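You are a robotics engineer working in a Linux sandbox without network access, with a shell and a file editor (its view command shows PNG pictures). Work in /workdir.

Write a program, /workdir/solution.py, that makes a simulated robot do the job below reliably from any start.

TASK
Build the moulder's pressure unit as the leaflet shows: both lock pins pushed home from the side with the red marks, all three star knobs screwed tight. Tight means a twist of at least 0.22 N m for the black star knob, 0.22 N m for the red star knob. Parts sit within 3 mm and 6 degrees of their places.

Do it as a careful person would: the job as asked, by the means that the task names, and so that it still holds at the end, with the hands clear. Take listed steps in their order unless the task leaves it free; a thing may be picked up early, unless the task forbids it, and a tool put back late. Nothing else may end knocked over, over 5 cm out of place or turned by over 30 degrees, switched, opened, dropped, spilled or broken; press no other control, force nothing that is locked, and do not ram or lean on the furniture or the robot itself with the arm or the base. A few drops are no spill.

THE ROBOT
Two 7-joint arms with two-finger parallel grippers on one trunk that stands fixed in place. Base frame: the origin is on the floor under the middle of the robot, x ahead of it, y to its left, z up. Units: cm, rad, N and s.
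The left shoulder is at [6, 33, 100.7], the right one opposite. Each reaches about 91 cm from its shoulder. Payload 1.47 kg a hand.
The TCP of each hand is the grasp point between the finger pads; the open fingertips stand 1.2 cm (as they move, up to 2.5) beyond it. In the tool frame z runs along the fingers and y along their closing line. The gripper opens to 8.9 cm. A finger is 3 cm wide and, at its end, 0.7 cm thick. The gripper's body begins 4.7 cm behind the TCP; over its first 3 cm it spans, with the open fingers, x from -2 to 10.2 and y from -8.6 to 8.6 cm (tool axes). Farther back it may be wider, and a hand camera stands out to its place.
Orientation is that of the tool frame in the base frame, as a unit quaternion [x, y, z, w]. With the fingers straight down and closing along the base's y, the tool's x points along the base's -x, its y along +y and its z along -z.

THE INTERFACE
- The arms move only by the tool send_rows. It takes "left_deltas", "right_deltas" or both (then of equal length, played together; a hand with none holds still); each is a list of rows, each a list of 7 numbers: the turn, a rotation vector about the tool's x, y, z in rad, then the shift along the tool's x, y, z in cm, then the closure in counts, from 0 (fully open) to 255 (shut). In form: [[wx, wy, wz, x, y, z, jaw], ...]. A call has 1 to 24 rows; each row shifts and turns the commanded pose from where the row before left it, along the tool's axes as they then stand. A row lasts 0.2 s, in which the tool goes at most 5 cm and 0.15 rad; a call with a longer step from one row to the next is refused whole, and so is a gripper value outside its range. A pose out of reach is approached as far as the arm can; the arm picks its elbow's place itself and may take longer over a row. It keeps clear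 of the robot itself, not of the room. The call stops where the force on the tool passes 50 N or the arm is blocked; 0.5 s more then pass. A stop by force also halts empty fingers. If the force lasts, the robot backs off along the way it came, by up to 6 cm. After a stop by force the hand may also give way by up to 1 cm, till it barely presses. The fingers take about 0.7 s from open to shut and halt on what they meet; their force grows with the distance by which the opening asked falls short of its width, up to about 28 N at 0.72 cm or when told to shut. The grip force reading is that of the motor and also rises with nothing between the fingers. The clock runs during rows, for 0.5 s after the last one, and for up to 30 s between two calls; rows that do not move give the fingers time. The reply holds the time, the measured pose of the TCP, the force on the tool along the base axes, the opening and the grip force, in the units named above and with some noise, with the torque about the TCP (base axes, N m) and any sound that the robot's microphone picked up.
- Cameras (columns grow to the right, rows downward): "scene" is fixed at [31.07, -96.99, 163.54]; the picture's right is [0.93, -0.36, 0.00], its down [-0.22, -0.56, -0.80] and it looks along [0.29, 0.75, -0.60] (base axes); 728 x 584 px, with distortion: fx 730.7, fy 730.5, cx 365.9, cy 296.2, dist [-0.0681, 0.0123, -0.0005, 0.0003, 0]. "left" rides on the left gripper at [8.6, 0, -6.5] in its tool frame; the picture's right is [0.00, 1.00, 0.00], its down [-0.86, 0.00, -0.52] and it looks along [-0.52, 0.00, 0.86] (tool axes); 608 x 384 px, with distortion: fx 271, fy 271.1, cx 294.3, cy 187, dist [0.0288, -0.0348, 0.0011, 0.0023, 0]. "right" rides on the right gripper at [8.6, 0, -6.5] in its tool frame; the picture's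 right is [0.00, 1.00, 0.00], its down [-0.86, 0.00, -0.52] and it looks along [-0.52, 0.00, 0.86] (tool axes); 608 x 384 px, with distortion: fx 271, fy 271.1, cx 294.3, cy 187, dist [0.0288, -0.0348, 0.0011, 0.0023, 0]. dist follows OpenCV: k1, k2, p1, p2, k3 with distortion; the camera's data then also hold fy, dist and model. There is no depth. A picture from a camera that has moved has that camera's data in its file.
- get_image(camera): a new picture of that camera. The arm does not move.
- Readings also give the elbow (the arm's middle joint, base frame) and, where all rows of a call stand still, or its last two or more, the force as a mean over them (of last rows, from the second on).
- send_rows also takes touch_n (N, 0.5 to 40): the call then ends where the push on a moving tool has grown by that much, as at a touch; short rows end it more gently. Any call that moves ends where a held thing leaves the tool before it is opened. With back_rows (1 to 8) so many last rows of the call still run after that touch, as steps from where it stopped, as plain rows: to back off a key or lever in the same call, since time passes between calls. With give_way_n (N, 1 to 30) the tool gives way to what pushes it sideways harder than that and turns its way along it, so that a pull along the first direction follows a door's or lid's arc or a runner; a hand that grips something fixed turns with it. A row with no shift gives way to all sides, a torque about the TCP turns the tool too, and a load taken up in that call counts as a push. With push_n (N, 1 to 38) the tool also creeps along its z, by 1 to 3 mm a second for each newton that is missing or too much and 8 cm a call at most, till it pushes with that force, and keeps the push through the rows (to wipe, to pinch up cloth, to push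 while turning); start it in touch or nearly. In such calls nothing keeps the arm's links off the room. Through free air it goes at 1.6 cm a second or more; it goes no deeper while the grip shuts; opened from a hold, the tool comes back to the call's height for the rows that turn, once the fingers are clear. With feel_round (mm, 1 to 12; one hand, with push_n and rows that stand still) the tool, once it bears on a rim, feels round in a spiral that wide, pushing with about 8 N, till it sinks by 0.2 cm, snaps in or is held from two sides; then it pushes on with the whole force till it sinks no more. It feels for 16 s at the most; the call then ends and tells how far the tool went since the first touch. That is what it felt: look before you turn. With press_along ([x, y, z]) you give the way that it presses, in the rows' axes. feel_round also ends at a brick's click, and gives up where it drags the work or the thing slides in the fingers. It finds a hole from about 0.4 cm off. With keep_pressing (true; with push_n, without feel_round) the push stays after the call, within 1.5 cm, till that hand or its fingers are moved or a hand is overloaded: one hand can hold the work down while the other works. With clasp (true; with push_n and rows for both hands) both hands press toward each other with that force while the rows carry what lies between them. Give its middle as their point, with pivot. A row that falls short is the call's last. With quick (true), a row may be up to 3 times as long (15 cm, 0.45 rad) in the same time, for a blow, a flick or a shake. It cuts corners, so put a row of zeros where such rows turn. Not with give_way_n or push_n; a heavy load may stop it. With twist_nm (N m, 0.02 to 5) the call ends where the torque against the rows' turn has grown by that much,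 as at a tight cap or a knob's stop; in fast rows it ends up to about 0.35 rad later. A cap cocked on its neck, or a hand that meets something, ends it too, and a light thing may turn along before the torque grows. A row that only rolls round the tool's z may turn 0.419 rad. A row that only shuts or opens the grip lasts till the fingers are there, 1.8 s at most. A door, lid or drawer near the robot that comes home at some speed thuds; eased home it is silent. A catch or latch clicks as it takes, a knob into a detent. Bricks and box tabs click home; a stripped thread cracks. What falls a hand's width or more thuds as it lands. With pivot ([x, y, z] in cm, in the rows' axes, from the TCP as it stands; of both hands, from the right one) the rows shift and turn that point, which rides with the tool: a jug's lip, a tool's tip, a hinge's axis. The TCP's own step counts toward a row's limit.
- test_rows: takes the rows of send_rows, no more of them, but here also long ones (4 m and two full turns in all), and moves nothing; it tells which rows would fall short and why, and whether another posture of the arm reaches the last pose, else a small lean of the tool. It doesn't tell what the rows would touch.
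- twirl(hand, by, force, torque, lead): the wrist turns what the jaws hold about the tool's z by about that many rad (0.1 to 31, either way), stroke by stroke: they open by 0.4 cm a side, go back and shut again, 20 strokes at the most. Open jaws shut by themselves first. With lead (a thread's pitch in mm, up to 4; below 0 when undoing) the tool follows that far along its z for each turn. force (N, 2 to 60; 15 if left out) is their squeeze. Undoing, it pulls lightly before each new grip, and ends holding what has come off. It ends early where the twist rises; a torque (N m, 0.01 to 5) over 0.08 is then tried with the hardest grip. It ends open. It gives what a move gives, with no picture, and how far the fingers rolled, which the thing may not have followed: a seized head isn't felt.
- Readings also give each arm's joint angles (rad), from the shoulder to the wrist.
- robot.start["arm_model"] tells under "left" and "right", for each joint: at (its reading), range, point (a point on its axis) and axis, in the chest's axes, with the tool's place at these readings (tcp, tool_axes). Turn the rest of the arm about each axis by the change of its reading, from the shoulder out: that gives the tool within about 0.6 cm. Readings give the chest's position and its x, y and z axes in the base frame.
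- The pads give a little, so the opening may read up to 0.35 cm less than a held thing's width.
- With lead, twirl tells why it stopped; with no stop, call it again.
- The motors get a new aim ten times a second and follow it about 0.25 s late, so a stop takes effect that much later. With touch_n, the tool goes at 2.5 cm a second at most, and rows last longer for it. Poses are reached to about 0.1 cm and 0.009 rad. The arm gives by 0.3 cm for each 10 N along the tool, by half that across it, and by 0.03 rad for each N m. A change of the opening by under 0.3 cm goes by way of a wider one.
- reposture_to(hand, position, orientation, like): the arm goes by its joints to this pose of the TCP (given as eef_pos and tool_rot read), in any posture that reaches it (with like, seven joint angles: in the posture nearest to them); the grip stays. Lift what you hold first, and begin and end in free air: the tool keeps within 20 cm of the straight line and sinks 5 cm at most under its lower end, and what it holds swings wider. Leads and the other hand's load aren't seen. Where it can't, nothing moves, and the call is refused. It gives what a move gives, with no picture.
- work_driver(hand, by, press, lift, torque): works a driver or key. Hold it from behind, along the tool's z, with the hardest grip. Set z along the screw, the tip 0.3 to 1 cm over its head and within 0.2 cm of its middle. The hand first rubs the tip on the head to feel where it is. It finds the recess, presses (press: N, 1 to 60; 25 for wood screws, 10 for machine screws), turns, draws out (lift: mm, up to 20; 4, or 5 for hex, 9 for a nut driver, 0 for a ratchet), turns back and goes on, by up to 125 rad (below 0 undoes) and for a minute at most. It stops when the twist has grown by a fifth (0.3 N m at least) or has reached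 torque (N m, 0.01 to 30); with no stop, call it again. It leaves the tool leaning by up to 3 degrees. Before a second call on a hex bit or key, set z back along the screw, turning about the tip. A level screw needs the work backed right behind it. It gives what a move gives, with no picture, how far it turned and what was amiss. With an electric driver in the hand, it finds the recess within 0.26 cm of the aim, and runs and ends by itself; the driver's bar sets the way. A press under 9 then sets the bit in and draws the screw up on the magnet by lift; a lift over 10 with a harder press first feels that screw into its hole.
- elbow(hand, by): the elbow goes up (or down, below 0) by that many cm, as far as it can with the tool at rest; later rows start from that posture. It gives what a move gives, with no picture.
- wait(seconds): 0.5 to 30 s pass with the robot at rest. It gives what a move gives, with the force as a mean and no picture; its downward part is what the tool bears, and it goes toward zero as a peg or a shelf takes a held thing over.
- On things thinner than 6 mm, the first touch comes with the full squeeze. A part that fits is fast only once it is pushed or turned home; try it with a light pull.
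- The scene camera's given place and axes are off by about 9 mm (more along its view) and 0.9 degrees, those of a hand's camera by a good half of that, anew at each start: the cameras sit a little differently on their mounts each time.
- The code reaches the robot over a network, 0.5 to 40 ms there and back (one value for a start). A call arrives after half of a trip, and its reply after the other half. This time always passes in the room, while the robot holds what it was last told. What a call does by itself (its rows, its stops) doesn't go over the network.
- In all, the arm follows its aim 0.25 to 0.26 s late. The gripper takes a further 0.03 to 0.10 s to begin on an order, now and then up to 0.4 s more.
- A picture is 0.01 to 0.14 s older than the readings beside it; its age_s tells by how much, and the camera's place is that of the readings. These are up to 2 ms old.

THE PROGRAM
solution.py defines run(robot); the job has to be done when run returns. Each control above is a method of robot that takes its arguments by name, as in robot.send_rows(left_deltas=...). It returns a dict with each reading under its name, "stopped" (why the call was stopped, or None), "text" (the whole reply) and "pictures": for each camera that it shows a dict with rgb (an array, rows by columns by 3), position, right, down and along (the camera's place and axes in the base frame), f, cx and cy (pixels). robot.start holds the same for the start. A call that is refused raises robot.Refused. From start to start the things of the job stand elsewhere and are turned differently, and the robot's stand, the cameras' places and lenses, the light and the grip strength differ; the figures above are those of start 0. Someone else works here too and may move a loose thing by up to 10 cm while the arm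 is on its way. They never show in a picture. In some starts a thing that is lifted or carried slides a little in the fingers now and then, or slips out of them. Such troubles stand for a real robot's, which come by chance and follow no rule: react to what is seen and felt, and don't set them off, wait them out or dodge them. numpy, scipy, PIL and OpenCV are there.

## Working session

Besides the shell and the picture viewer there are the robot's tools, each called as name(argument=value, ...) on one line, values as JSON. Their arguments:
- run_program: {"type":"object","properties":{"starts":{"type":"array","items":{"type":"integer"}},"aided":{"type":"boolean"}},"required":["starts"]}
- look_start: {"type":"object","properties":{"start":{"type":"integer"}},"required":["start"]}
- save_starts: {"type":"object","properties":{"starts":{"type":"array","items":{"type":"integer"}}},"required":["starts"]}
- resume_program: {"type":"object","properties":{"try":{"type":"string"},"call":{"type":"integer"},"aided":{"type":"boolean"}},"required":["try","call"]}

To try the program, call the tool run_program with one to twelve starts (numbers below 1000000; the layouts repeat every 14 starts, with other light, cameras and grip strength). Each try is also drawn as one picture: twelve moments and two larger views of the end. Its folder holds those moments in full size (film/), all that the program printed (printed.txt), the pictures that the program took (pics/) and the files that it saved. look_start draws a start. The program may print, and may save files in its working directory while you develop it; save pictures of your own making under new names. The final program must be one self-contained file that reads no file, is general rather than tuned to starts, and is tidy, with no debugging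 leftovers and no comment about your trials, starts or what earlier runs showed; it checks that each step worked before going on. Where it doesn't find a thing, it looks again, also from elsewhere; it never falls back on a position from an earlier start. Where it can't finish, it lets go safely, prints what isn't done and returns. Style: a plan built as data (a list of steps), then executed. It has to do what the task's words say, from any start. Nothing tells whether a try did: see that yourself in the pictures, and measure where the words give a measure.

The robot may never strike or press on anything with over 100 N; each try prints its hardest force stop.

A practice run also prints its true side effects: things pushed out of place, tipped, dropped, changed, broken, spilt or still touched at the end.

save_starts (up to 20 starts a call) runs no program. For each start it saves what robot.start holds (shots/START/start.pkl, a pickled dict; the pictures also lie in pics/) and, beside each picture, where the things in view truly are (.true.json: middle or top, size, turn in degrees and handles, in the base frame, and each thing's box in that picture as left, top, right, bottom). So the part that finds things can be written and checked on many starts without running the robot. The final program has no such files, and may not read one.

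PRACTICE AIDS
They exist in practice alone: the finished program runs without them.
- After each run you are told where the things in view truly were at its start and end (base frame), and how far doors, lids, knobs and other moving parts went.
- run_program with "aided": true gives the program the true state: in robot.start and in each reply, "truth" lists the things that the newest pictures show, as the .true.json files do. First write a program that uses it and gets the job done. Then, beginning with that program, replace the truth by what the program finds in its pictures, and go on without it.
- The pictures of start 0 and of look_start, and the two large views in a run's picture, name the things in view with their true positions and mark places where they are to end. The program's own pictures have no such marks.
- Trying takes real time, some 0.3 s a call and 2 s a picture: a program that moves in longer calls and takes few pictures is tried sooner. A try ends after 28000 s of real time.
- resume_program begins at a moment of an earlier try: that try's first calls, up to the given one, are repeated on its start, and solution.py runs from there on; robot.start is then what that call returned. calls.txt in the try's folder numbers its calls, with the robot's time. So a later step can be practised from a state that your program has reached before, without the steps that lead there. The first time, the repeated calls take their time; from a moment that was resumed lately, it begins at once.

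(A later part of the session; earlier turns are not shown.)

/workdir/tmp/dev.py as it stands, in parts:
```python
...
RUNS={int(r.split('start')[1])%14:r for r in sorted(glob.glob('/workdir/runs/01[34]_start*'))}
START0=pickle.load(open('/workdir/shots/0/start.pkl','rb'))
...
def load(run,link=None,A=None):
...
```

View /workdir/start0/pics/000_scene.png

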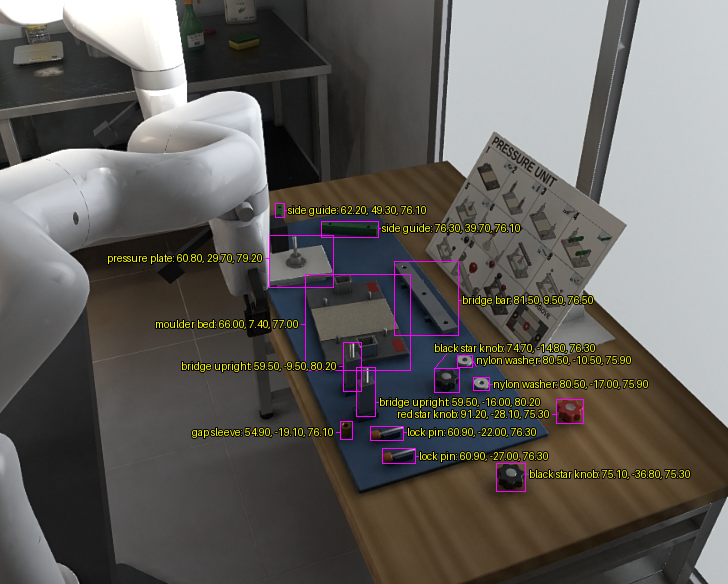

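```bash
cd /workdir && cat tmp/exp0.py; export OMP_NUM_THREADS=1; python -c "
exec(open('tmp/dev.py').read())
A,V,truth=load(RUNS[0])
for t in truth: print(t)
for s in A: print(s,A[s].low,A[s].high,A[s].shoulder,A[s].axes,A[s].points)
print(START0.keys())
"
```

```text
exec(open('/workdir/tmp/kin0.py').read())
import time
np.set_printoptions(precision=2,suppress=True,linewidth=170)
def tipz(w): return 1.2+np.sqrt(5.5**2-(w/2-0.9)**2)-4.204
def jawof(w): return float(np.interp(-w,[-8.9,-6.78,-4.67,-2.61,-1.18,-0.57,0],[0,60,120,180,220,240,255]))
def G(p,c,t=0,w=None):
    h=heading(c); z=np.sin(np.radians(t))*h-np.cos(np.radians(t))*Z; x=np.cos(np.radians(t))*h+np.sin(np.radians(t))*Z
    return pose(np.array(p,float)-(z*tipz(w) if w else 0),np.column_stack([x,np.cross(z,x),z]))
class E(Dev):
    def __init__(s,robot):
        Dev.__init__(s,robot); s.cmd={}; s.n=0
        for h in s.jaw:
            s.jaw[h]=255 if s.r[h+'_gripper_force']>10 else jawof(s.r[h+'_opening'])
    def rows(s,h,Ts,jaw=None,lin=4.5,ang=0.14,**kw):
        if jaw is not None: s.jaw[h]=jaw
        c=s.cmd.get(h,s.T(h)); rows=[]
        for T in Ts:
            d,a=gap(c,T); n=int(max(1,np.ceil(d/lin),np.ceil(np.radians(a)/ang))); c0=c
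            for i in range(1,n+1):
                nx=blend(c0,T,i/n); rows.append([*map(float,step_of(inverse(c)@nx)),s.jaw[h]]); c=nx
        s.cmd[h]=c
        for i in range(0,len(rows),24):
            s.r=s.robot.send_rows(**{h+'_deltas':rows[i:i+24]},**kw); s.n+=1
            if s.r['stopped'] and 'as was asked' not in s.r['stopped']: s.say(h,'STOP'); print(s.r['stopped'])
            if s.r['stopped']: s.cmd[h]=s.T(h); break
        return s.r
    def say(s,h,tag):
        r=s.r; T=s.T(h)
        extra={k:v for k,v in r.items() if not k.startswith(('left_','right_','chest','text','time','pictures','truth','stop')) and 'joints allow' not in k}
        print(f"[{s.n}] t{r['time_s']} {tag}: tip",T[:3,3]+T[:3,2]*tipz(r[h+'_opening']),'F',r.get(h+'_mean force',r[h+'_contact_force']),'M',r[h+'_moment'],'open',r[h+'_opening'],r[h+'_gripper_force'],(r['stopped'] or '')[:90],extra or '')
    def fine(s,h,T,n=2):
        for i in range(n):
            m=s.T(h); d,a=gap(m,T)
            if d<0.04 and a<0.25: break
            s.rows(h,[s.cmd.get(h,m)@inverse(m)@T])
    def fly(s,h,T,z=98,via=None):
        c=s.cmd.get(h,s.T(h))
        def high(T):
            U=moved(T,(0,0,max(0,z-T[2,3])))
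            for k in range(20):
                if s.k[h].ik(U)[1][0]<0.1: break
                v=U[:3,3]-s.k[h].pt[0]; v[2]=0; U=moved(U,-unit(v))
            return U
        A,B=high(c),high(T)
        def ct(T): return np.degrees(np.arctan2(T[1,1],T[0,1]))+90, np.degrees(np.arcsin(T[2,0]))
        (c0,t0),(c1,t1)=ct(A),ct(B)
        def bearing(T): v=T[:3,3]-s.k[h].pt[0]; return np.degrees(np.arctan2(v[1],v[0]))
        q7=s.r[h+'_joint angles'][6]*(1 if h=='left' else -1)
        c0=c0-360*np.round((c0-bearing(A)-np.degrees(q7))/360); c1=c1-360*np.round((c1-bearing(B))/360)
        n=int(max(1,abs(c1-c0)/20,gap(A,B)[0]/8)); n=int(max(np.ceil(abs(c1-c0)/7.5),np.ceil(gap(A,B)[0]/4.4),np.ceil(abs(t1-t0)/7),1))
        s.rows(h,[A]+[G(A[:3,3]+(B[:3,3]-A[:3,3])*u,c0+(c1-c0)*u,t0+(t1-t0)*u) for u in np.linspace(0,1,n+1)[1:]]+[T])
        if gap(s.T(h),T)[0]>0.5 or gap(s.T(h),T)[1]>2: s.say(h,'SHORT'); print(s.r[h+'_joint angles'],gap(s.T(h),T)); s.save(); raise SystemExit
    def by(s,h,v,**kw): return s.rows(h,[moved(s.cmd.get(h,s.T(h)),v)],**kw)
    def snap(s,h,tag=''):
        r=Dev.snap(s,h,tag); s.n+=1; s.pics[-1]['q']=s.r[h+'_joint angles']; return r
    def pick(s,h,T,w,up=6,tag=''):
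        s.jaw[h]=jawof(min(8.9,w+2.0)); s.fly(h,moved(T,(0,0,up))); s.fine(h,moved(T,(0,0,up)),1)
        s.by(h,(0,0,-up),lin=1.5); s.fine(h,T,1); s.rows(h,[s.cmd[h]],255); s.say(h,'grip '+tag); s.snap(h,'grip '+tag)
        s.by(h,(0,0,2.5),lin=0.7); c=s.cmd[h]; s.rows(h,[c,c,c]); s.say(h,'lifted')
    def drop(s,h,w,up=6):
        s.rows(h,[s.cmd[h]],jawof(min(8.9,w+1.6))); s.say(h,'open'); s.by(h,(0,0,up),lin=2)
    def truth(s,h,names):
        r=s.snap(h,'check')
        print('   truth',[(t['name'],t['centre'],t['yaw'],t['tilt']) for t in r['truth'] if any(n in t['name'] for n in names)])
    def feel(s,h,way,push=10,mm=3,n=3,**kw):
        T=s.T(h); a=[float(v) for v in T[:3,:3].T@np.array(way,float)]
        if mm: kw['feel_round']=mm
        t=s.r['time_s']
        s.r=s.robot.send_rows(**{h+'_deltas':[[0,0,0,0,0,0,s.jaw[h]]]*n},push_n=push,press_along=a,**kw); s.n+=1; s.cmd[h]=s.T(h)
        s.say(h,'feel %.1fs'%(s.r['time_s']-t)); print('     moved',s.T(h)[:3,3]-T[:3,3],'turned',np.degrees(rotation_vector(s.T(h)[:3,:3]@T[:3,:3].T)),'|',s.r['stopped'])
    def seat(s,h,T,depth,tag,push=8):
        """T: tool pose when seated; depth: how far above it first contact can be."""
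        s.fly(h,moved(T,(0,0,depth+0.5)),s.safe); s.fine(h,moved(T,(0,0,depth+0.5))); s.say(h,'above '+tag); s.snap(h,'above '+tag)
        s.by(h,(0,0,-depth-0.8),lin=0.25,touch_n=4); left=s.T(h)[2,3]-T[2,3]; s.say(h,'down, left %.2f'%left)
        if left>0.25:
            s.feel(h,-Z,push); left=s.T(h)[2,3]-T[2,3]; print('     left %.2f'%left)
        return left
    def where(s,h,name,near,tag):
        r=s.snap(h,tag); c=[t for t in r['truth'] if name in t['name']]
        t=min(c,key=lambda t:np.linalg.norm(np.array(t['centre'][:2])-near[:2])); print('   ',tag,t['centre'],t['yaw'],t['tilt']); return np.array(t['centre'])
    def put(s,h,T,depth,name,xy,push=8,ok=0.3,go=True):
        if go: s.fly(h,moved(T,(0,0,depth+0.5)),s.safe)
        s.fine(h,moved(T,(0,0,depth+0.5)))
        for k in range(3):
            c=s.where(h,name,np.array(xy),'above '+name); e=np.r_[np.array(xy)-c[:2],0]
            if np.abs(e).max()>0.06:
                T=moved(T,e+np.r_[(s.T(h)-T)[:2,3],0]); s.fine(h,moved(T,(0,0,depth+0.5)))
            s.by(h,(0,0,-depth-0.8),lin=0.25,touch_n=4); left=s.T(h)[2,3]-T[2,3]; s.say(h,'down, left %.2f'%left)
            if left>ok:
                s.feel(h,-Z,push); left=s.T(h)[2,3]-T[2,3]; print('     left %.2f'%left)
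            if left<=ok: return
            s.by(h,(0,0,depth+0.5-left),lin=0.5); s.fine(h,moved(T,(0,0,depth+0.5)))
        raise SystemExit
    def fly(s,h,T,z=98,via=None):
        c=s.cmd.get(h,s.T(h))
        def high(T):
            U=moved(T,(0,0,max(0,z-T[2,3])))
            for k in range(20):
                if s.k[h].ik(U)[1][0]<0.1: break
                v=U[:3,3]-s.k[h].pt[0]; v[2]=0; U=moved(U,-unit(v))
            return U
        A,B=high(c),high(T)
        if c[2,3]<z-0.5: s.rows(h,[A])
        q=s.k[h].ik(B)[0][0]; t=s.r['time_s']; q0=np.array(s.r[h+'_joint angles']); t0=time.time()
        s.r=s.robot.reposture_to(hand=h,position=[float(v) for v in B[:3,3]],orientation=[float(v) for v in Rotation.from_matrix(B[:3,:3]).as_quat()],like=[float(v) for v in q]); s.n+=1
        print('   reposture %.1fs (real %.1f) dq %.2f'%(s.r['time_s']-t,time.time()-t0,np.abs(q-q0).max()),'asked',q,'got',s.r[h+'_joint angles'],'err %.2f %.2f'%gap(s.T(h),B),s.r['stopped'])
        s.cmd[h]=s.T(h); s.rows(h,[T]); print('   then',s.r[h+'_joint angles'],'err %.2f %.2f'%gap(s.T(h),T))
        if gap(s.T(h),T)[0]>0.5 or gap(s.T(h),T)[1]>2: s.say(h,'SHORT'); raise SystemExit
{'name': 'moulder bed', 'centre': [66.0, 7.4, 77.0], 'size': [24.0, 15.1, 4.0], 'yaw': 83.0, 'tilt': 0, 'foot_top_z': [75.0, 79.0]}
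{'name': 'side guide', 'centre': [76.3, 39.7, 76.1], 'size': [1.6, 13.0, 2.2], 'yaw': -119.0, 'tilt': 0, 'foot_top_z': [75.0, 77.2]}
{'name': 'bridge upright', 'centre': [59.5, -9.5, 80.2], 'size': [1.8, 2.6, 10.5], 'yaw': -90.0, 'tilt': 0, 'foot_top_z': [75.0, 85.5]}
{'name': 'lock pin', 'centre': [60.9, -22.0, 76.3], 'size': [1.4, 1.4, 5.4], 'yaw': -90.0, 'tilt': 90, 'foot_top_z': [75.6, 77.0]}
{'name': 'nylon washer', 'centre': [80.5, -10.5, 75.9], 'size': [2.6, 2.6, 0.5], 'yaw': -90.0, 'tilt': 0, 'foot_top_z': [75.7, 76.2]}
{'name': 'side guide', 'centre': [62.2, 49.3, 76.1], 'size': [1.6, 13.0, 2.2], 'yaw': 162.0, 'tilt': 0, 'foot_top_z': [75.0, 77.2]}
{'name': 'bridge upright', 'centre': [59.5, -16.0, 80.2], 'size': [1.8, 2.6, 10.5], 'yaw': -90.0, 'tilt': 0, 'foot_top_z': [75.0, 85.5]}
{'name': 'lock pin', 'centre': [60.9, -27.0, 76.3], 'size': [1.4, 1.4, 5.4], 'yaw': -90.0, 'tilt': 90, 'foot_top_z': [75.6, 77.0]}
{'name': 'nylon washer', 'centre': [80.5, -17.0, 75.9], 'size': [2.6, 2.6, 0.5], 'yaw': -90.0, 'tilt': 0, 'foot_top_z': [75.7, 76.2]}
{'name': 'pressure plate', 'centre': [60.8, 29.7, 79.2], 'size': [13.6, 11.0, 8.4], 'yaw': 174.0, 'tilt': 0, 'foot_top_z': [75.0, 83.4]}
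{'name': 'gap sleeve', 'centre': [54.9, -19.1, 76.1], 'size': [1.8, 1.8, 2.3], 'yaw': -53.0, 'tilt': 0, 'foot_top_z': [75.0, 77.3]}
{'name': 'bridge bar', 'centre': [81.5, 9.5, 76.5], 'size': [24.0, 3.2, 1.0], 'yaw': -90.0, 'tilt': 0, 'foot_top_z': [76.0, 77.0]}
{'name': 'black star knob', 'centre': [74.7, -14.8, 76.3], 'size': [4.2, 4.1, 2.7], 'yaw': 132.0, 'tilt': 0, 'foot_top_z': [75.0, 77.7]}
{'name': 'black star knob', 'centre': [75.1, -36.8, 75.3], 'size': [4.2, 4.1, 2.7], 'yaw': -119.0, 'tilt': 0, 'foot_top_z': [74.0, 76.7]}
{'name': 'red star knob', 'centre': [91.2, -28.1, 75.3], 'size': [4.2, 4.1, 2.7], 'yaw': -123.0, 'tilt': 0, 'foot_top_z': [74.0, 76.7]}
{'name': 'blue parts board', 'centre': [69.5, 9.5, 75.2], 'size': [80.0, 33.0, 2.4], 'yaw': -90.0, 'tilt': 0, 'foot_top_z': [74.0, 76.3]}
{'name': 'pressure unit leaflet', 'centre': [100.7, 6.9, 87.3], 'size': [42.0, 19.3, 26.5], 'yaw': -87.0, 'tilt': 0, 'foot_top_z': [74.0, 100.5]}
left [-2.93 -1.9  -2.93  0.55 -2.93 -1.54 -2.93] [2.93 1.94 2.93 3.04 2.93 2.99 2.93] [  6.01  33.01 100.71] [[ 0.    0.   -1.  ]
 [ 0.78  0.63  0.  ]
 [ 0.19 -0.24 -0.95]
 [ 0.62  0.78 -0.07]
 [-0.78  0.63  0.07]
 [ 0.63  0.78  0.  ]
 [-0.   -0.    1.  ]] [[  6.01  33.01 100.71]
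 [  6.01  33.01 100.71]
 [  0.36  40.06 128.58]
 [  4.35  37.02 130.16]
 [ 31.7   15.67 135.5 ]
 [ 31.7   15.67 135.5 ]
 [ 37.62  10.9  125.8 ]]
right [-2.93 -1.9  -2.93  0.55 -2.93 -1.54 -2.93] [2.93 1.94 2.93 3.04 2.93 2.99 2.93] [  6.01 -32.99 100.71] [[ 0.    0.    1.  ]
 [-0.99  0.15  0.  ]
 [-0.08 -0.51  0.86]
 [-0.57  0.73  0.38]
 [ 0.74  0.65 -0.14]
 [-0.66  0.75 -0.  ]
 [ 0.   -0.   -1.  ]] [[  6.01 -32.99 100.71]
 [  6.01 -32.99 100.71]
 [  3.68 -47.95 125.8 ]
 [  7.98 -45.55 127.63]
 [ 36.16 -24.72 129.9 ]
 [ 36.16 -24.72 129.9 ]
 [ 41.87 -19.7  120.21]]
dict_keys(['stopped', 'text', 'time_s', 'left_eef_pos', 'left_tool_rot', 'left_contact_force', 'left_moment', 'left_opening', 'left_gripper_force', 'left_joint angles', 'left_elbow', 'right_eef_pos', 'right_tool_rot', 'right_contact_force', 'right_moment', 'right_opening', 'right_gripper_force', 'right_joint angles', 'right_elbow', 'chest position', 'chest axes', 'pictures', 'arm_model'])
```

```bash
cd /workdir && export OMP_NUM_THREADS=1; cat > tmp/truths.py <<'EOF'
exec(open('/workdir/tmp/dev.py').read())
TR={}
for L in range(14):
    A,V,truth=load(RUNS[L]); TR[L]=truth
    o=f"L{L} "
    for n,s in (('blue parts board','board'),('moulder bed','bed'),('pressure plate','plate'),('side guide','g'),('gap sleeve','sl'),('black star knob','bk'),('red star knob','rk'),('pressure unit leaflet','leaf')):
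        for t in truth:
            if t['name']==n:
                c=t['centre']; o+=f"{s}({c[0]:.0f},{c[1]:.0f}"+(f",y{t['yaw']:.0f}" if s in('bed','plate','g','leaf','board') else '')+(f",T{t['tilt']}" if t['tilt'] else '')+") "
    print(o)
pickle.dump(TR,open('tmp/truths.pkl','wb'))
EOF
python tmp/truths.py
```

```text
L0 board(70,10,y-90) bed(66,7,y83) plate(61,30,y174) g(76,40,y-119) g(62,49,y162) sl(55,-19) bk(75,-15) bk(75,-37) rk(91,-28) leaf(101,7,y-87) 
L1 board(70,4,y-90) bed(65,4,y-90) plate(64,26,y-90) g(77,25,y10) g(63,51,y-119) sl(83,-29) bk(60,-40) bk(75,-29) rk(74,-16) 
L2 board(70,4,y-90) bed(65,6,y-65) plate(60,48,y47,T5) g(61,32,y72) g(77,35,y171) sl(54,-38) bk(72,-37,T49) bk(70,-44) rk(74,-27) 
L3 board(70,4,y-90) bed(66,7,y-180) plate(68,26,y17) g(66,36,y-90) g(60,48,y-173,T6) sl(51,-29,T90) bk(69,-7) bk(60,-7) rk(73,-20) 
L4 board(70,10,y-90) bed(58,5,y-90) plate(62,31,y-102) g(79,30,y-95) g(62,47,y-70) sl(54,-25) bk(69,-15) bk(74,-22) rk(70,-37) 
L5 board(70,10,y-90) bed(66,14,y7) plate(60,37,y-175) g(64,59,y-47) g(78,36,y166) sl(76,-15) bk(74,-24) bk(57,-34) rk(64,-35) 
L6 board(70,14,y-90) bed(66,18,y-96) plate(72,41,y90) g(54,26,y-2) g(58,47,y-80) sl(85,-27) bk(54,-10) bk(52,-1,T52) rk(74,-31) leaf(101,10,y-82) 
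L7 board(69,4,y-90) bed(65,4,y-90) plate(57,26,y83) g(75,28,y-147) g(75,51,y55) sl(69,-27) bk(70,-16) bk(92,-18,T180) rk(77,-33) 
L8 board(69,9,y-90) bed(65,9,y-90) plate(75,31,y-104) g(74,47,y153) g(61,52,y149,T6) sl(66,-23) bk(72,-21) bk(67,-29) rk(81,-36,T180) leaf(98,13,y-88) 
L9 board(70,10,y-90) bed(65,10,y-90) plate(64,31,y-90) g(67,55,y62) g(54,32,y-175) sl(76,-17) bk(66,-15) bk(90,-29) rk(68,-8) 
L10 board(70,14,y-90) bed(70,11,y-91) plate(69,32,y103) g(54,36,y171) g(59,55,y30,T10) sl(85,-0) bk(53,-25) bk(56,7) rk(72,-27,T52) 
L11 board(70,10,y-90) bed(65,9,y-179) plate(60,31,y75) g(64,50,y12,T8) g(80,33,y-180) sl(54,-10) bk(70,-10) bk(73,-20) rk(60,-36) 
L12 board(70,10,y-90) bed(70,10,y-91) plate(63,35,y6) g(74,31,y179) g(61,57,y163) sl(57,-33) bk(77,-37) bk(76,-17) rk(91,-28) 
L13 board(70,4,y-90) bed(65,4,y-90) plate(60,28,y-179) g(66,36,y-90) g(68,46,y-57,T11) sl(88,-34) bk(54,14) bk(66,-41) rk(74,-27) leaf(99,-2,y-90) 
```

```bash
cd /workdir && ls runs runs/006*; cat runs/006*/printed.txt | cut -c1-260 | tail -40
```

```text
runs:
002_start0
003_start1
004_start1
005_start1
006_start1
007_start1
008_start1
009_start1
010_start1
011_start1
012_start1
013_start2
013_start3
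013_start7
013_start8
014_start14
014_start15
014_start18
014_start19
014_start20
014_start23
014_start24
014_start25
014_start26
014_start27

runs/006_start1:
calls.txt
film
film.png
pics
pics.pkl
printed.txt
solution.py
right_gripper_force: 21.7
right_joint angles: [1.089, 0.764, -0.77, 1.653, 0.583, 0.723, 0.12]
right_elbow: [20.03, -14.24, 119.32]
right joints allow a turn about the tool's z of: [3.142, -4.014]
the right tool went since the first touch: [-0.11, -0.1, -2.54]
chest position: [-0.0, -0.0, 100.7]
chest axes: [[1.0, 0.0, 0.0], [0.0, 1.0, 0.0], [0.0, 0.0, 1.0]]
stopped in row 3 (right hand): it sank and bears again, or is held from two sides; the commanded pose is now the measured one
[22] t39.0 open: tip [65.56 -5.51 81.25] F [-0.05, 0.03, -0.12] M [0.0, 0.03, -0.01] open 3.44 0.0  
   truth [('moulder bed', [65.4, 4.5, 77.0], -90.0, 0), ('bridge upright', [59.5, -14.5, 80.2], -90.0, 0), ('bridge upright', [65.5, -5.5, 81.5], -90.0, 0)]
[29] t46.3 grip upright: tip [ 59.57 -14.53  79.8 ] F [0.14, -0.4, 0.02] M [-0.03, 0.08, -0.04] open 1.8 22.7  
[32] t48.8 lifted: tip [ 59.63 -14.56  82.24] F [-0.13, 0.03, -1.06] M [-0.03, 0.0, 0.01] open 1.8 21.9  
[35] t53.2 above: tip [65.55 14.71 84.24] F [0.9, 0.4, -1.1] M [-0.01, 0.03, -0.01] open 1.8 22.1  
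[36] t58.4 feel 5.2s: tip [65.59 14.54 81.09] F [-0.61, -0.25, 3.56] M [-0.03, 0.0, 0.0] open 1.8 21.5 stopped in row 3 (right hand): it sank and bears again, or is held from two sides; the com {'the right tool went since the first touch': [0.05, -0.23, -2.72]
     moved [ 0.   -0.18 -3.17] turned [ 0.09 -1.06  0.14] | stopped in row 3 (right hand): it sank and bears again, or is held from two sides; the commanded pose is now the measured one
[37] t59.3 open: tip [65.57 14.54 81.15] F [0.27, -0.01, 0.1] M [0.0, -0.01, 0.02] open 3.43 0.1  
   truth [('moulder bed', [65.4, 4.5, 77.0], -90.0, 0), ('bridge upright', [65.5, 14.5, 81.5], -90.0, 0), ('bridge upright', [65.5, -5.5, 81.5], -90.0, 0)]
[44] t68.6 grip pin: tip [ 59.81 -27.01  76.42] F [-0.03, -0.11, 0.18] M [0.0, 0.01, 0.03] open 1.41 22.0  
[47] t71.1 lifted: tip [ 59.85 -26.97  78.96] F [-0.02, -0.23, -0.29] M [0.03, -0.01, 0.01] open 1.41 21.9  
[50] t75.9 before hole: tip [59.42 -5.41 77.73] F [0.2, -0.1, 0.3] M [0.01, 0.0, 0.01] open 1.41 21.7  
[52] t90.4 feel 14.5s: tip [62.8  -5.49 78.05] F [-4.77, 0.2, 0.35] M [-0.02, 0.02, -0.05] open 1.41 22.2 stopped in row 3 (right hand): it sank and bears again, or is held from two sides; the com {'the right tool went since the first touch': [0.1, -0.07, 0.3]
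     moved [ 3.37 -0.08  0.31] turned [-0.18 -0.26  0.42] | stopped in row 3 (right hand): it sank and bears again, or is held from two sides; the commanded pose is now the measured one
   truth [('moulder bed', [65.4, 4.5, 77.0], -90.0, 0), ('lock pin', [63.8, -5.4, 77.6], -92.0, 94), ('lock pin', [60.9, -32.0, 76.3], -90.0, 90)]
[58] t95.4 push: tip [61.65 -5.5  78.06] F [-0.6, 0.2, 1.5] M [0.01, -0.02, -0.02] open 0.08 0.0 stopped in row 9 (right hand): the force on the tool changed by as much as was asked; the  
   truth [('moulder bed', [65.4, 4.5, 77.0], -90.0, 0), ('lock pin', [64.4, -5.4, 77.6], -92.0, 93), ('lock pin', [60.9, -32.0, 76.3], -90.0, 90)]
[60] t97.0 push: tip [62.31 -5.37 78.05] F [-1.3, -0.4, 1.5] M [0.01, -0.03, 0.0] open 0.08 0.0 stopped in row 5 (right hand): the force on the tool changed by as much as was asked; the  
   truth [('moulder bed', [65.4, 4.5, 77.0], -90.0, 0), ('lock pin', [65.2, -5.4, 77.7], -91.0, 92), ('lock pin', [60.9, -32.0, 76.3], -90.0, 90)]
   truth [('moulder bed', [65.4, 4.5, 77.0], -90.0, 0), ('bridge upright', [65.5, 14.5, 81.5], -90.0, 0), ('lock pin', [65.2, -5.4, 77.6], -90.0, 90), ('bridge upright', [65.6, -5.5, 81.5], -90.0, 0), ('lock pin', [60.9, -32.0, 76.3], -90.0, 90)]
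[69] t106.3 grip pin: tip [ 59.69 -31.99  76.36] F [-0.06, -0.01, -0.09] M [0.0, -0.02, -0.01] open 1.39 21.8  
[72] t108.8 lifted: tip [ 59.75 -31.94  78.85] F [0.44, 0.12, -0.07] M [0.0, -0.01, 0.0] open 1.39 21.6  
[75] t115.1 before hole: tip [59.53 14.69 77.72] F [-0.4, 0.4, 0.3] M [0.03, -0.02, -0.01] open 1.39 22.0  
[77] t135.5 feel 20.4s: tip [62.81 14.62 78.  ] F [-4.81, -1.14, -0.13] M [-0.12, -0.02, -0.1] open 1.39 21.7  {'the right tool went since the first touch': [0.09, -0.01, 0.26]}
     moved [ 3.27 -0.08  0.27] turned [ 0.6  -0.36 -0.25] | None
   truth [('moulder bed', [65.5, 4.5, 77.0], -90.0, 0), ('lock pin', [65.2, -5.4, 77.6], -90.0, 90), ('lock pin', [64.0, 14.5, 77.6], -90.0, 94)]
[83] t141.9 push: tip [62.61 14.66 78.31] F [-1.8, 0.1, 1.2] M [0.02, 0.0, -0.01] open 0.18 0.1 stopped in row 12 (right hand): the force on the tool changed by as much as was asked; the 
   truth [('moulder bed', [65.5, 4.5, 77.0], -90.0, 0), ('lock pin', [65.2, -5.4, 77.6], -90.0, 90), ('lock pin', [65.2, 14.6, 77.7], -89.0, 93)]
[85] t143.2 push: tip [62.62 14.71 78.32] F [-1.8, -0.7, 1.8] M [-0.01, -0.02, -0.01] open 0.18 0.3 stopped in row 4 (right hand): the force on the tool changed by as much as was asked; the  
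   truth [('moulder bed', [65.5, 4.5, 77.0], -90.0, 0), ('lock pin', [65.2, -5.4, 77.6], -90.0, 90), ('lock pin', [65.2, 14.6, 77.6], -90.0, 91)]
   truth [('moulder bed', [65.5, 4.5, 77.0], -90.0, 0), ('bridge upright', [65.6, 14.5, 81.5], -90.0, 0), ('lock pin', [65.2, -5.4, 77.6], -90.0, 90), ('bridge upright', [65.6, -5.5, 81.5], -90.0, 0), ('lock pin', [65.2, 14.6, 77.6], -90.0, 90)]
real 273.69815492630005
```

```bash
cd /workdir && cat runs/012*/printed.txt | cut -c1-220 | tail -45; ls shots/7/pics
```

```text
    released [65.5, -5.5, 87.4] 121.0 0
[5] t358.5 tilted: tip [65.61 -5.45 87.23] F [0.0, 0.5, -0.2] M [-0.02, 0.01, 0.01] open 6.22 0.1  
[5] t428.0 twirl 69.5s real 125: tip [65.37 -5.78 87.01] F [-0.03, 0.47, 0.06] M [0.02, 0.0, 0.04] open 6.18 0.1  {'fingers rolled': 10.647, 'strokes': 10}
[0.527, 0.552, -0.12, 1.564, 0.077, 0.853, 1.178]
    twirled [65.6, -5.5, 87.1] 102.0 0
[6] t497.8 twirl 69.8s real 127: tip [65.23 -5.79 87.14] F [0.0, 0.44, 0.14] M [-0.01, 0.0, 0.01] open 6.4 0.0  {'fingers rolled': 12.549, 'strokes': 9}
[0.499, 0.55, -0.082, 1.56, 0.045, 0.864, 1.185]
    twirled [65.6, -5.5, 86.9] 18.0 0
[7] t565.2 twirl 67.4s real 121: tip [65.29 -5.57 87.85] F [0.24, 0.09, 0.11] M [0.01, 0.0, 0.0] open 6.45 0.0 the twist at the wrist rose to the torque asked for {'fingers rolled': 9.617, 'strokes': 10}
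[0.4, 0.553, 0.047, 1.529, -0.049, 0.897, 0.565]
    twirled [65.5, -5.5, 86.6] 97.0 0
[8] t566.8 hard dq7 0.00 q7 0.56 real 3.7: tip [65.32 -5.51 87.47] F [0.44, 1.14, 0.0] M [0.0, -0.01, -0.01] open 4.11 21.5  
[8] t567.9 tighten dq7 0.03 q7 0.60 real 3.5: tip [65.34 -5.52 87.48] F [-1.6, 1.4, -0.5] M [0.03, 0.0, 0.39] open 4.19 21.8  
[8] t569.1 tighten dq7 0.04 q7 0.64 real 3.2: tip [65.35 -5.51 87.49] F [-2.0, 1.3, 0.0] M [-0.18, 0.07, 0.4] open 4.19 21.8  
[8] t570.2 tighten dq7 0.04 q7 0.68 real 2.9: tip [65.39 -5.52 87.5 ] F [-1.8, 0.5, 0.2] M [-0.14, 0.03, 0.43] open 4.2 22.3  
[8] t571.3 tighten dq7 0.06 q7 0.74 real 2.7: tip [65.35 -5.51 87.5 ] F [-0.2, 0.9, -0.2] M [0.01, 0.0, 0.41] open 4.2 21.9  
[8] t572.4 tighten dq7 0.05 q7 0.79 real 3.2: tip [65.35 -5.52 87.5 ] F [0.4, 3.3, -0.1] M [-0.03, -0.05, 0.32] open 4.22 22.0  
[8] t573.6 tighten dq7 0.04 q7 0.83 real 3.2: tip [65.37 -5.5  87.51] F [-0.1, 0.8, -0.2] M [-0.08, 0.0, 0.33] open 4.22 21.4  
[8] t574.7 tighten dq7 0.05 q7 0.88 real 2.6: tip [65.43 -5.51 87.52] F [-0.4, 0.7, -0.7] M [0.01, 0.0, 0.28] open 4.22 22.0  
[8] t575.8 tighten dq7 0.05 q7 0.93 real 3.4: tip [65.42 -5.52 87.54] F [0.6, -0.1, 2.2] M [0.05, -0.02, 0.29] open 4.22 21.3  
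[8] t577.0 tighten dq7 0.05 q7 0.98 real 3.7: tip [65.38 -5.49 87.51] F [0.5, 0.5, 2.9] M [-0.12, 0.03, 0.08] open 4.18 22.1  
[8] t578.1 tighten dq7 0.05 q7 1.02 real 5.1: tip [65.4  -5.45 87.48] F [-0.7, -0.2, 3.4] M [-0.11, 0.04, 0.06] open 4.17 22.1  
[8] t579.2 tighten dq7 0.04 q7 1.07 real 3.9: tip [65.39 -5.45 87.48] F [-0.1, 1.6, 1.1] M [-0.06, 0.03, 0.05] open 4.17 22.5  
[8] t580.3 tighten dq7 0.04 q7 1.10 real 2.9: tip [65.38 -5.47 87.5 ] F [-1.0, 2.4, 1.7] M [-0.02, 0.0, 0.43] open 4.17 21.7  
    tight [65.5, -5.6, 86.6] 92.0 0
real 430.36863899230957
000_left.json
000_left.png
000_left.true.json
000_right.json
000_right.png
000_right.true.json
000_scene.json
000_scene.png
000_scene.true.json
```

View /workdir/shots/7/pics/000_scene.png

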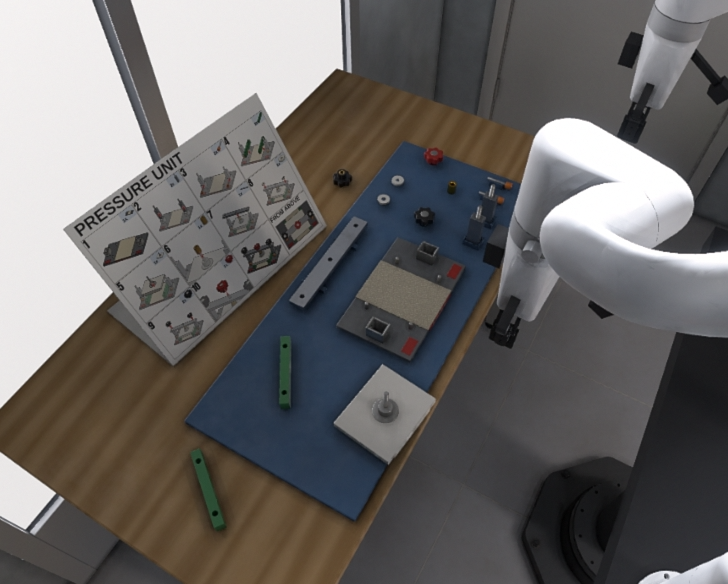

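```bash
cd /workdir && cat runs/006*/solution.py; cat runs/012*/solution.py; grep -h -A8 leaflet shots/*/pics/000_scene.true.json | tr -d ' \n' | sed 's/"name"/\n/g' | cut -c1-150; python - <<'EOF'
import json
for i in range(14):
    d=json.load(open(f'/workdir/shots/{i}/pics/000_scene.true.json'))
    d=d if isinstance(d,list) else d.get('things',d)
    for t in d:
        if 'leaflet' in t['name']: print(i,t['centre'],t['yaw'])
EOF
```

```text
exec(open('/workdir/tmp/exp0.py').read())
def run(robot):
    try: go(robot)
    except SystemExit: pass
def go(robot):
    d=E(robot); t0=time.time(); R,L='right','left'
    d.fly(L,G([40,42,102],90),104)
    al=np.array(robot.start['pictures']['scene']['along']); az=np.degrees(np.arctan2(al[1],al[0]))
    d.fly(R,G([66,-22,97],az-90),100); d.snap('scene','side') if 0 else None
    def sc(tag):
        r=robot.get_image(camera='scene'); p=dict(r['pictures']['scene']); p.update(cam='scene',tag=tag,Tright=d.T(R),Tleft=d.T(L),openright=d.r['right_opening'],openleft=8.9); d.pics.append(p); d.n+=1
    sc('side'); d.fly(R,G([66,-22,97],az),97); sc('back'); d.rows(R,[d.cmd[R]],200); sc('back200')
    d.pick(R,G([59.5,-21,79.8],0,15,1.8),1.8,7,'upright')
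    T=G([65.51+0.22,-5.5,84.3],0,15,1.8); d.fly(R,T,94); d.fine(R,T); d.say(R,'above')
    d.feel(R,-Z); print(d.r['text'])
    if d.T(R)[2,3]>84.2: d.save(); return
    d.drop(R,1.8,7); d.truth(R,['upright','bed'])
    d.pick(R,G([59.5,-14.5,79.8],0,25,1.8),1.8,7,'upright')
    T=G([65.51,14.5+0.2,84.3],0,25,1.8); d.fly(R,T,94); d.fine(R,T); d.say(R,'above')
    d.feel(R,-Z)
    if d.T(R)[2,3]>84.2: d.save(); return
    d.drop(R,1.8,7); d.truth(R,['upright','bed'])
    for py,sy,off in ((-27,-5.5,0.05),(-32,14.5,0.25)):
        rel=np.array([0.42+0.5,0,-0.42+0.5])
        d.pick(R,G(np.array([58.84,py,76.3])+rel,0,45,1.4),1.4,4,'pin')
        T=G(np.array([63.76-0.4-4.8,sy+off,77.65])+rel,0,45,1.4); d.fly(R,T,93); d.fine(R,T); d.say(R,'before hole'); d.snap(R,'before hole')
        d.feel(R,X,push=6)
        d.snap(R,'pin in'); d.rows(R,[d.cmd[R]],jawof(2.6)); d.by(R,(-2.5,0,0)); d.rows(R,[d.cmd[R]],250); d.truth(R,['pin','bed'])
        for f in (3,8):
            d.by(R,(3.5,0,0),lin=0.2,touch_n=f); d.say(R,'push'); d.truth(R,['pin','bed'])
        d.by(R,(-1.5,0,0)); d.by(R,(0,0,10)); d.truth(R,['pin','bed','upright'])
    d.save(); print('real',time.time()-t0)
exec(open('/workdir/tmp/exp0.py').read())
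def run(robot):
    d=E(robot); t0=time.time()
    try: go(d)
    except SystemExit: pass
    d.save(); print('real',time.time()-t0)
def go(d):
    R,L='right','left'; d.safe=96; S=np.array([65.5,-5.5])
    def send(rows,tag,**kw):
        q=d.r['right_joint angles'][6]; t0=time.time()
        d.r=d.robot.send_rows(right_deltas=rows,**kw); d.cmd[R]=d.T(R); d.say(R,tag+' dq7 %.2f q7 %.2f real %.1f'%(d.r['right_joint angles'][6]-q,d.r['right_joint angles'][6],time.time()-t0))
    roll=lambda a,n,j,dz=0:[[0,0,a,0,0,dz,j]]*n
    d.rows(R,[d.T(R)],jawof(6.2)); d.where(R,'black',S,'released')
    T=G([65.52,-5.52,86.05+1.95],25,10); T=moved(T,T[:3,2]*(1.1-tipz(4.2)))
    d.rows(R,[T]); d.fine(R,T); d.say(R,'tilted')
    for k in range(3):
        t=d.r['time_s']; t0=time.time()
        d.r=d.robot.twirl(hand=R,by=31,force=8,torque=0.36,lead=1.25); d.say(R,'twirl %.1fs real %.0f'%(d.r['time_s']-t,time.time()-t0)); print(d.r['right_joint angles']); d.where(R,'black',S,'twirled')
        if d.r['stopped']: break
    send(roll(0,1,255),'hard')
    for k in range(12):
        send(roll(0.025,2,255)+roll(0,1,255),'tighten')
        if abs(d.r['right_moment'][2])>0.6: break
    d.where(R,'black',S,'tight')
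```

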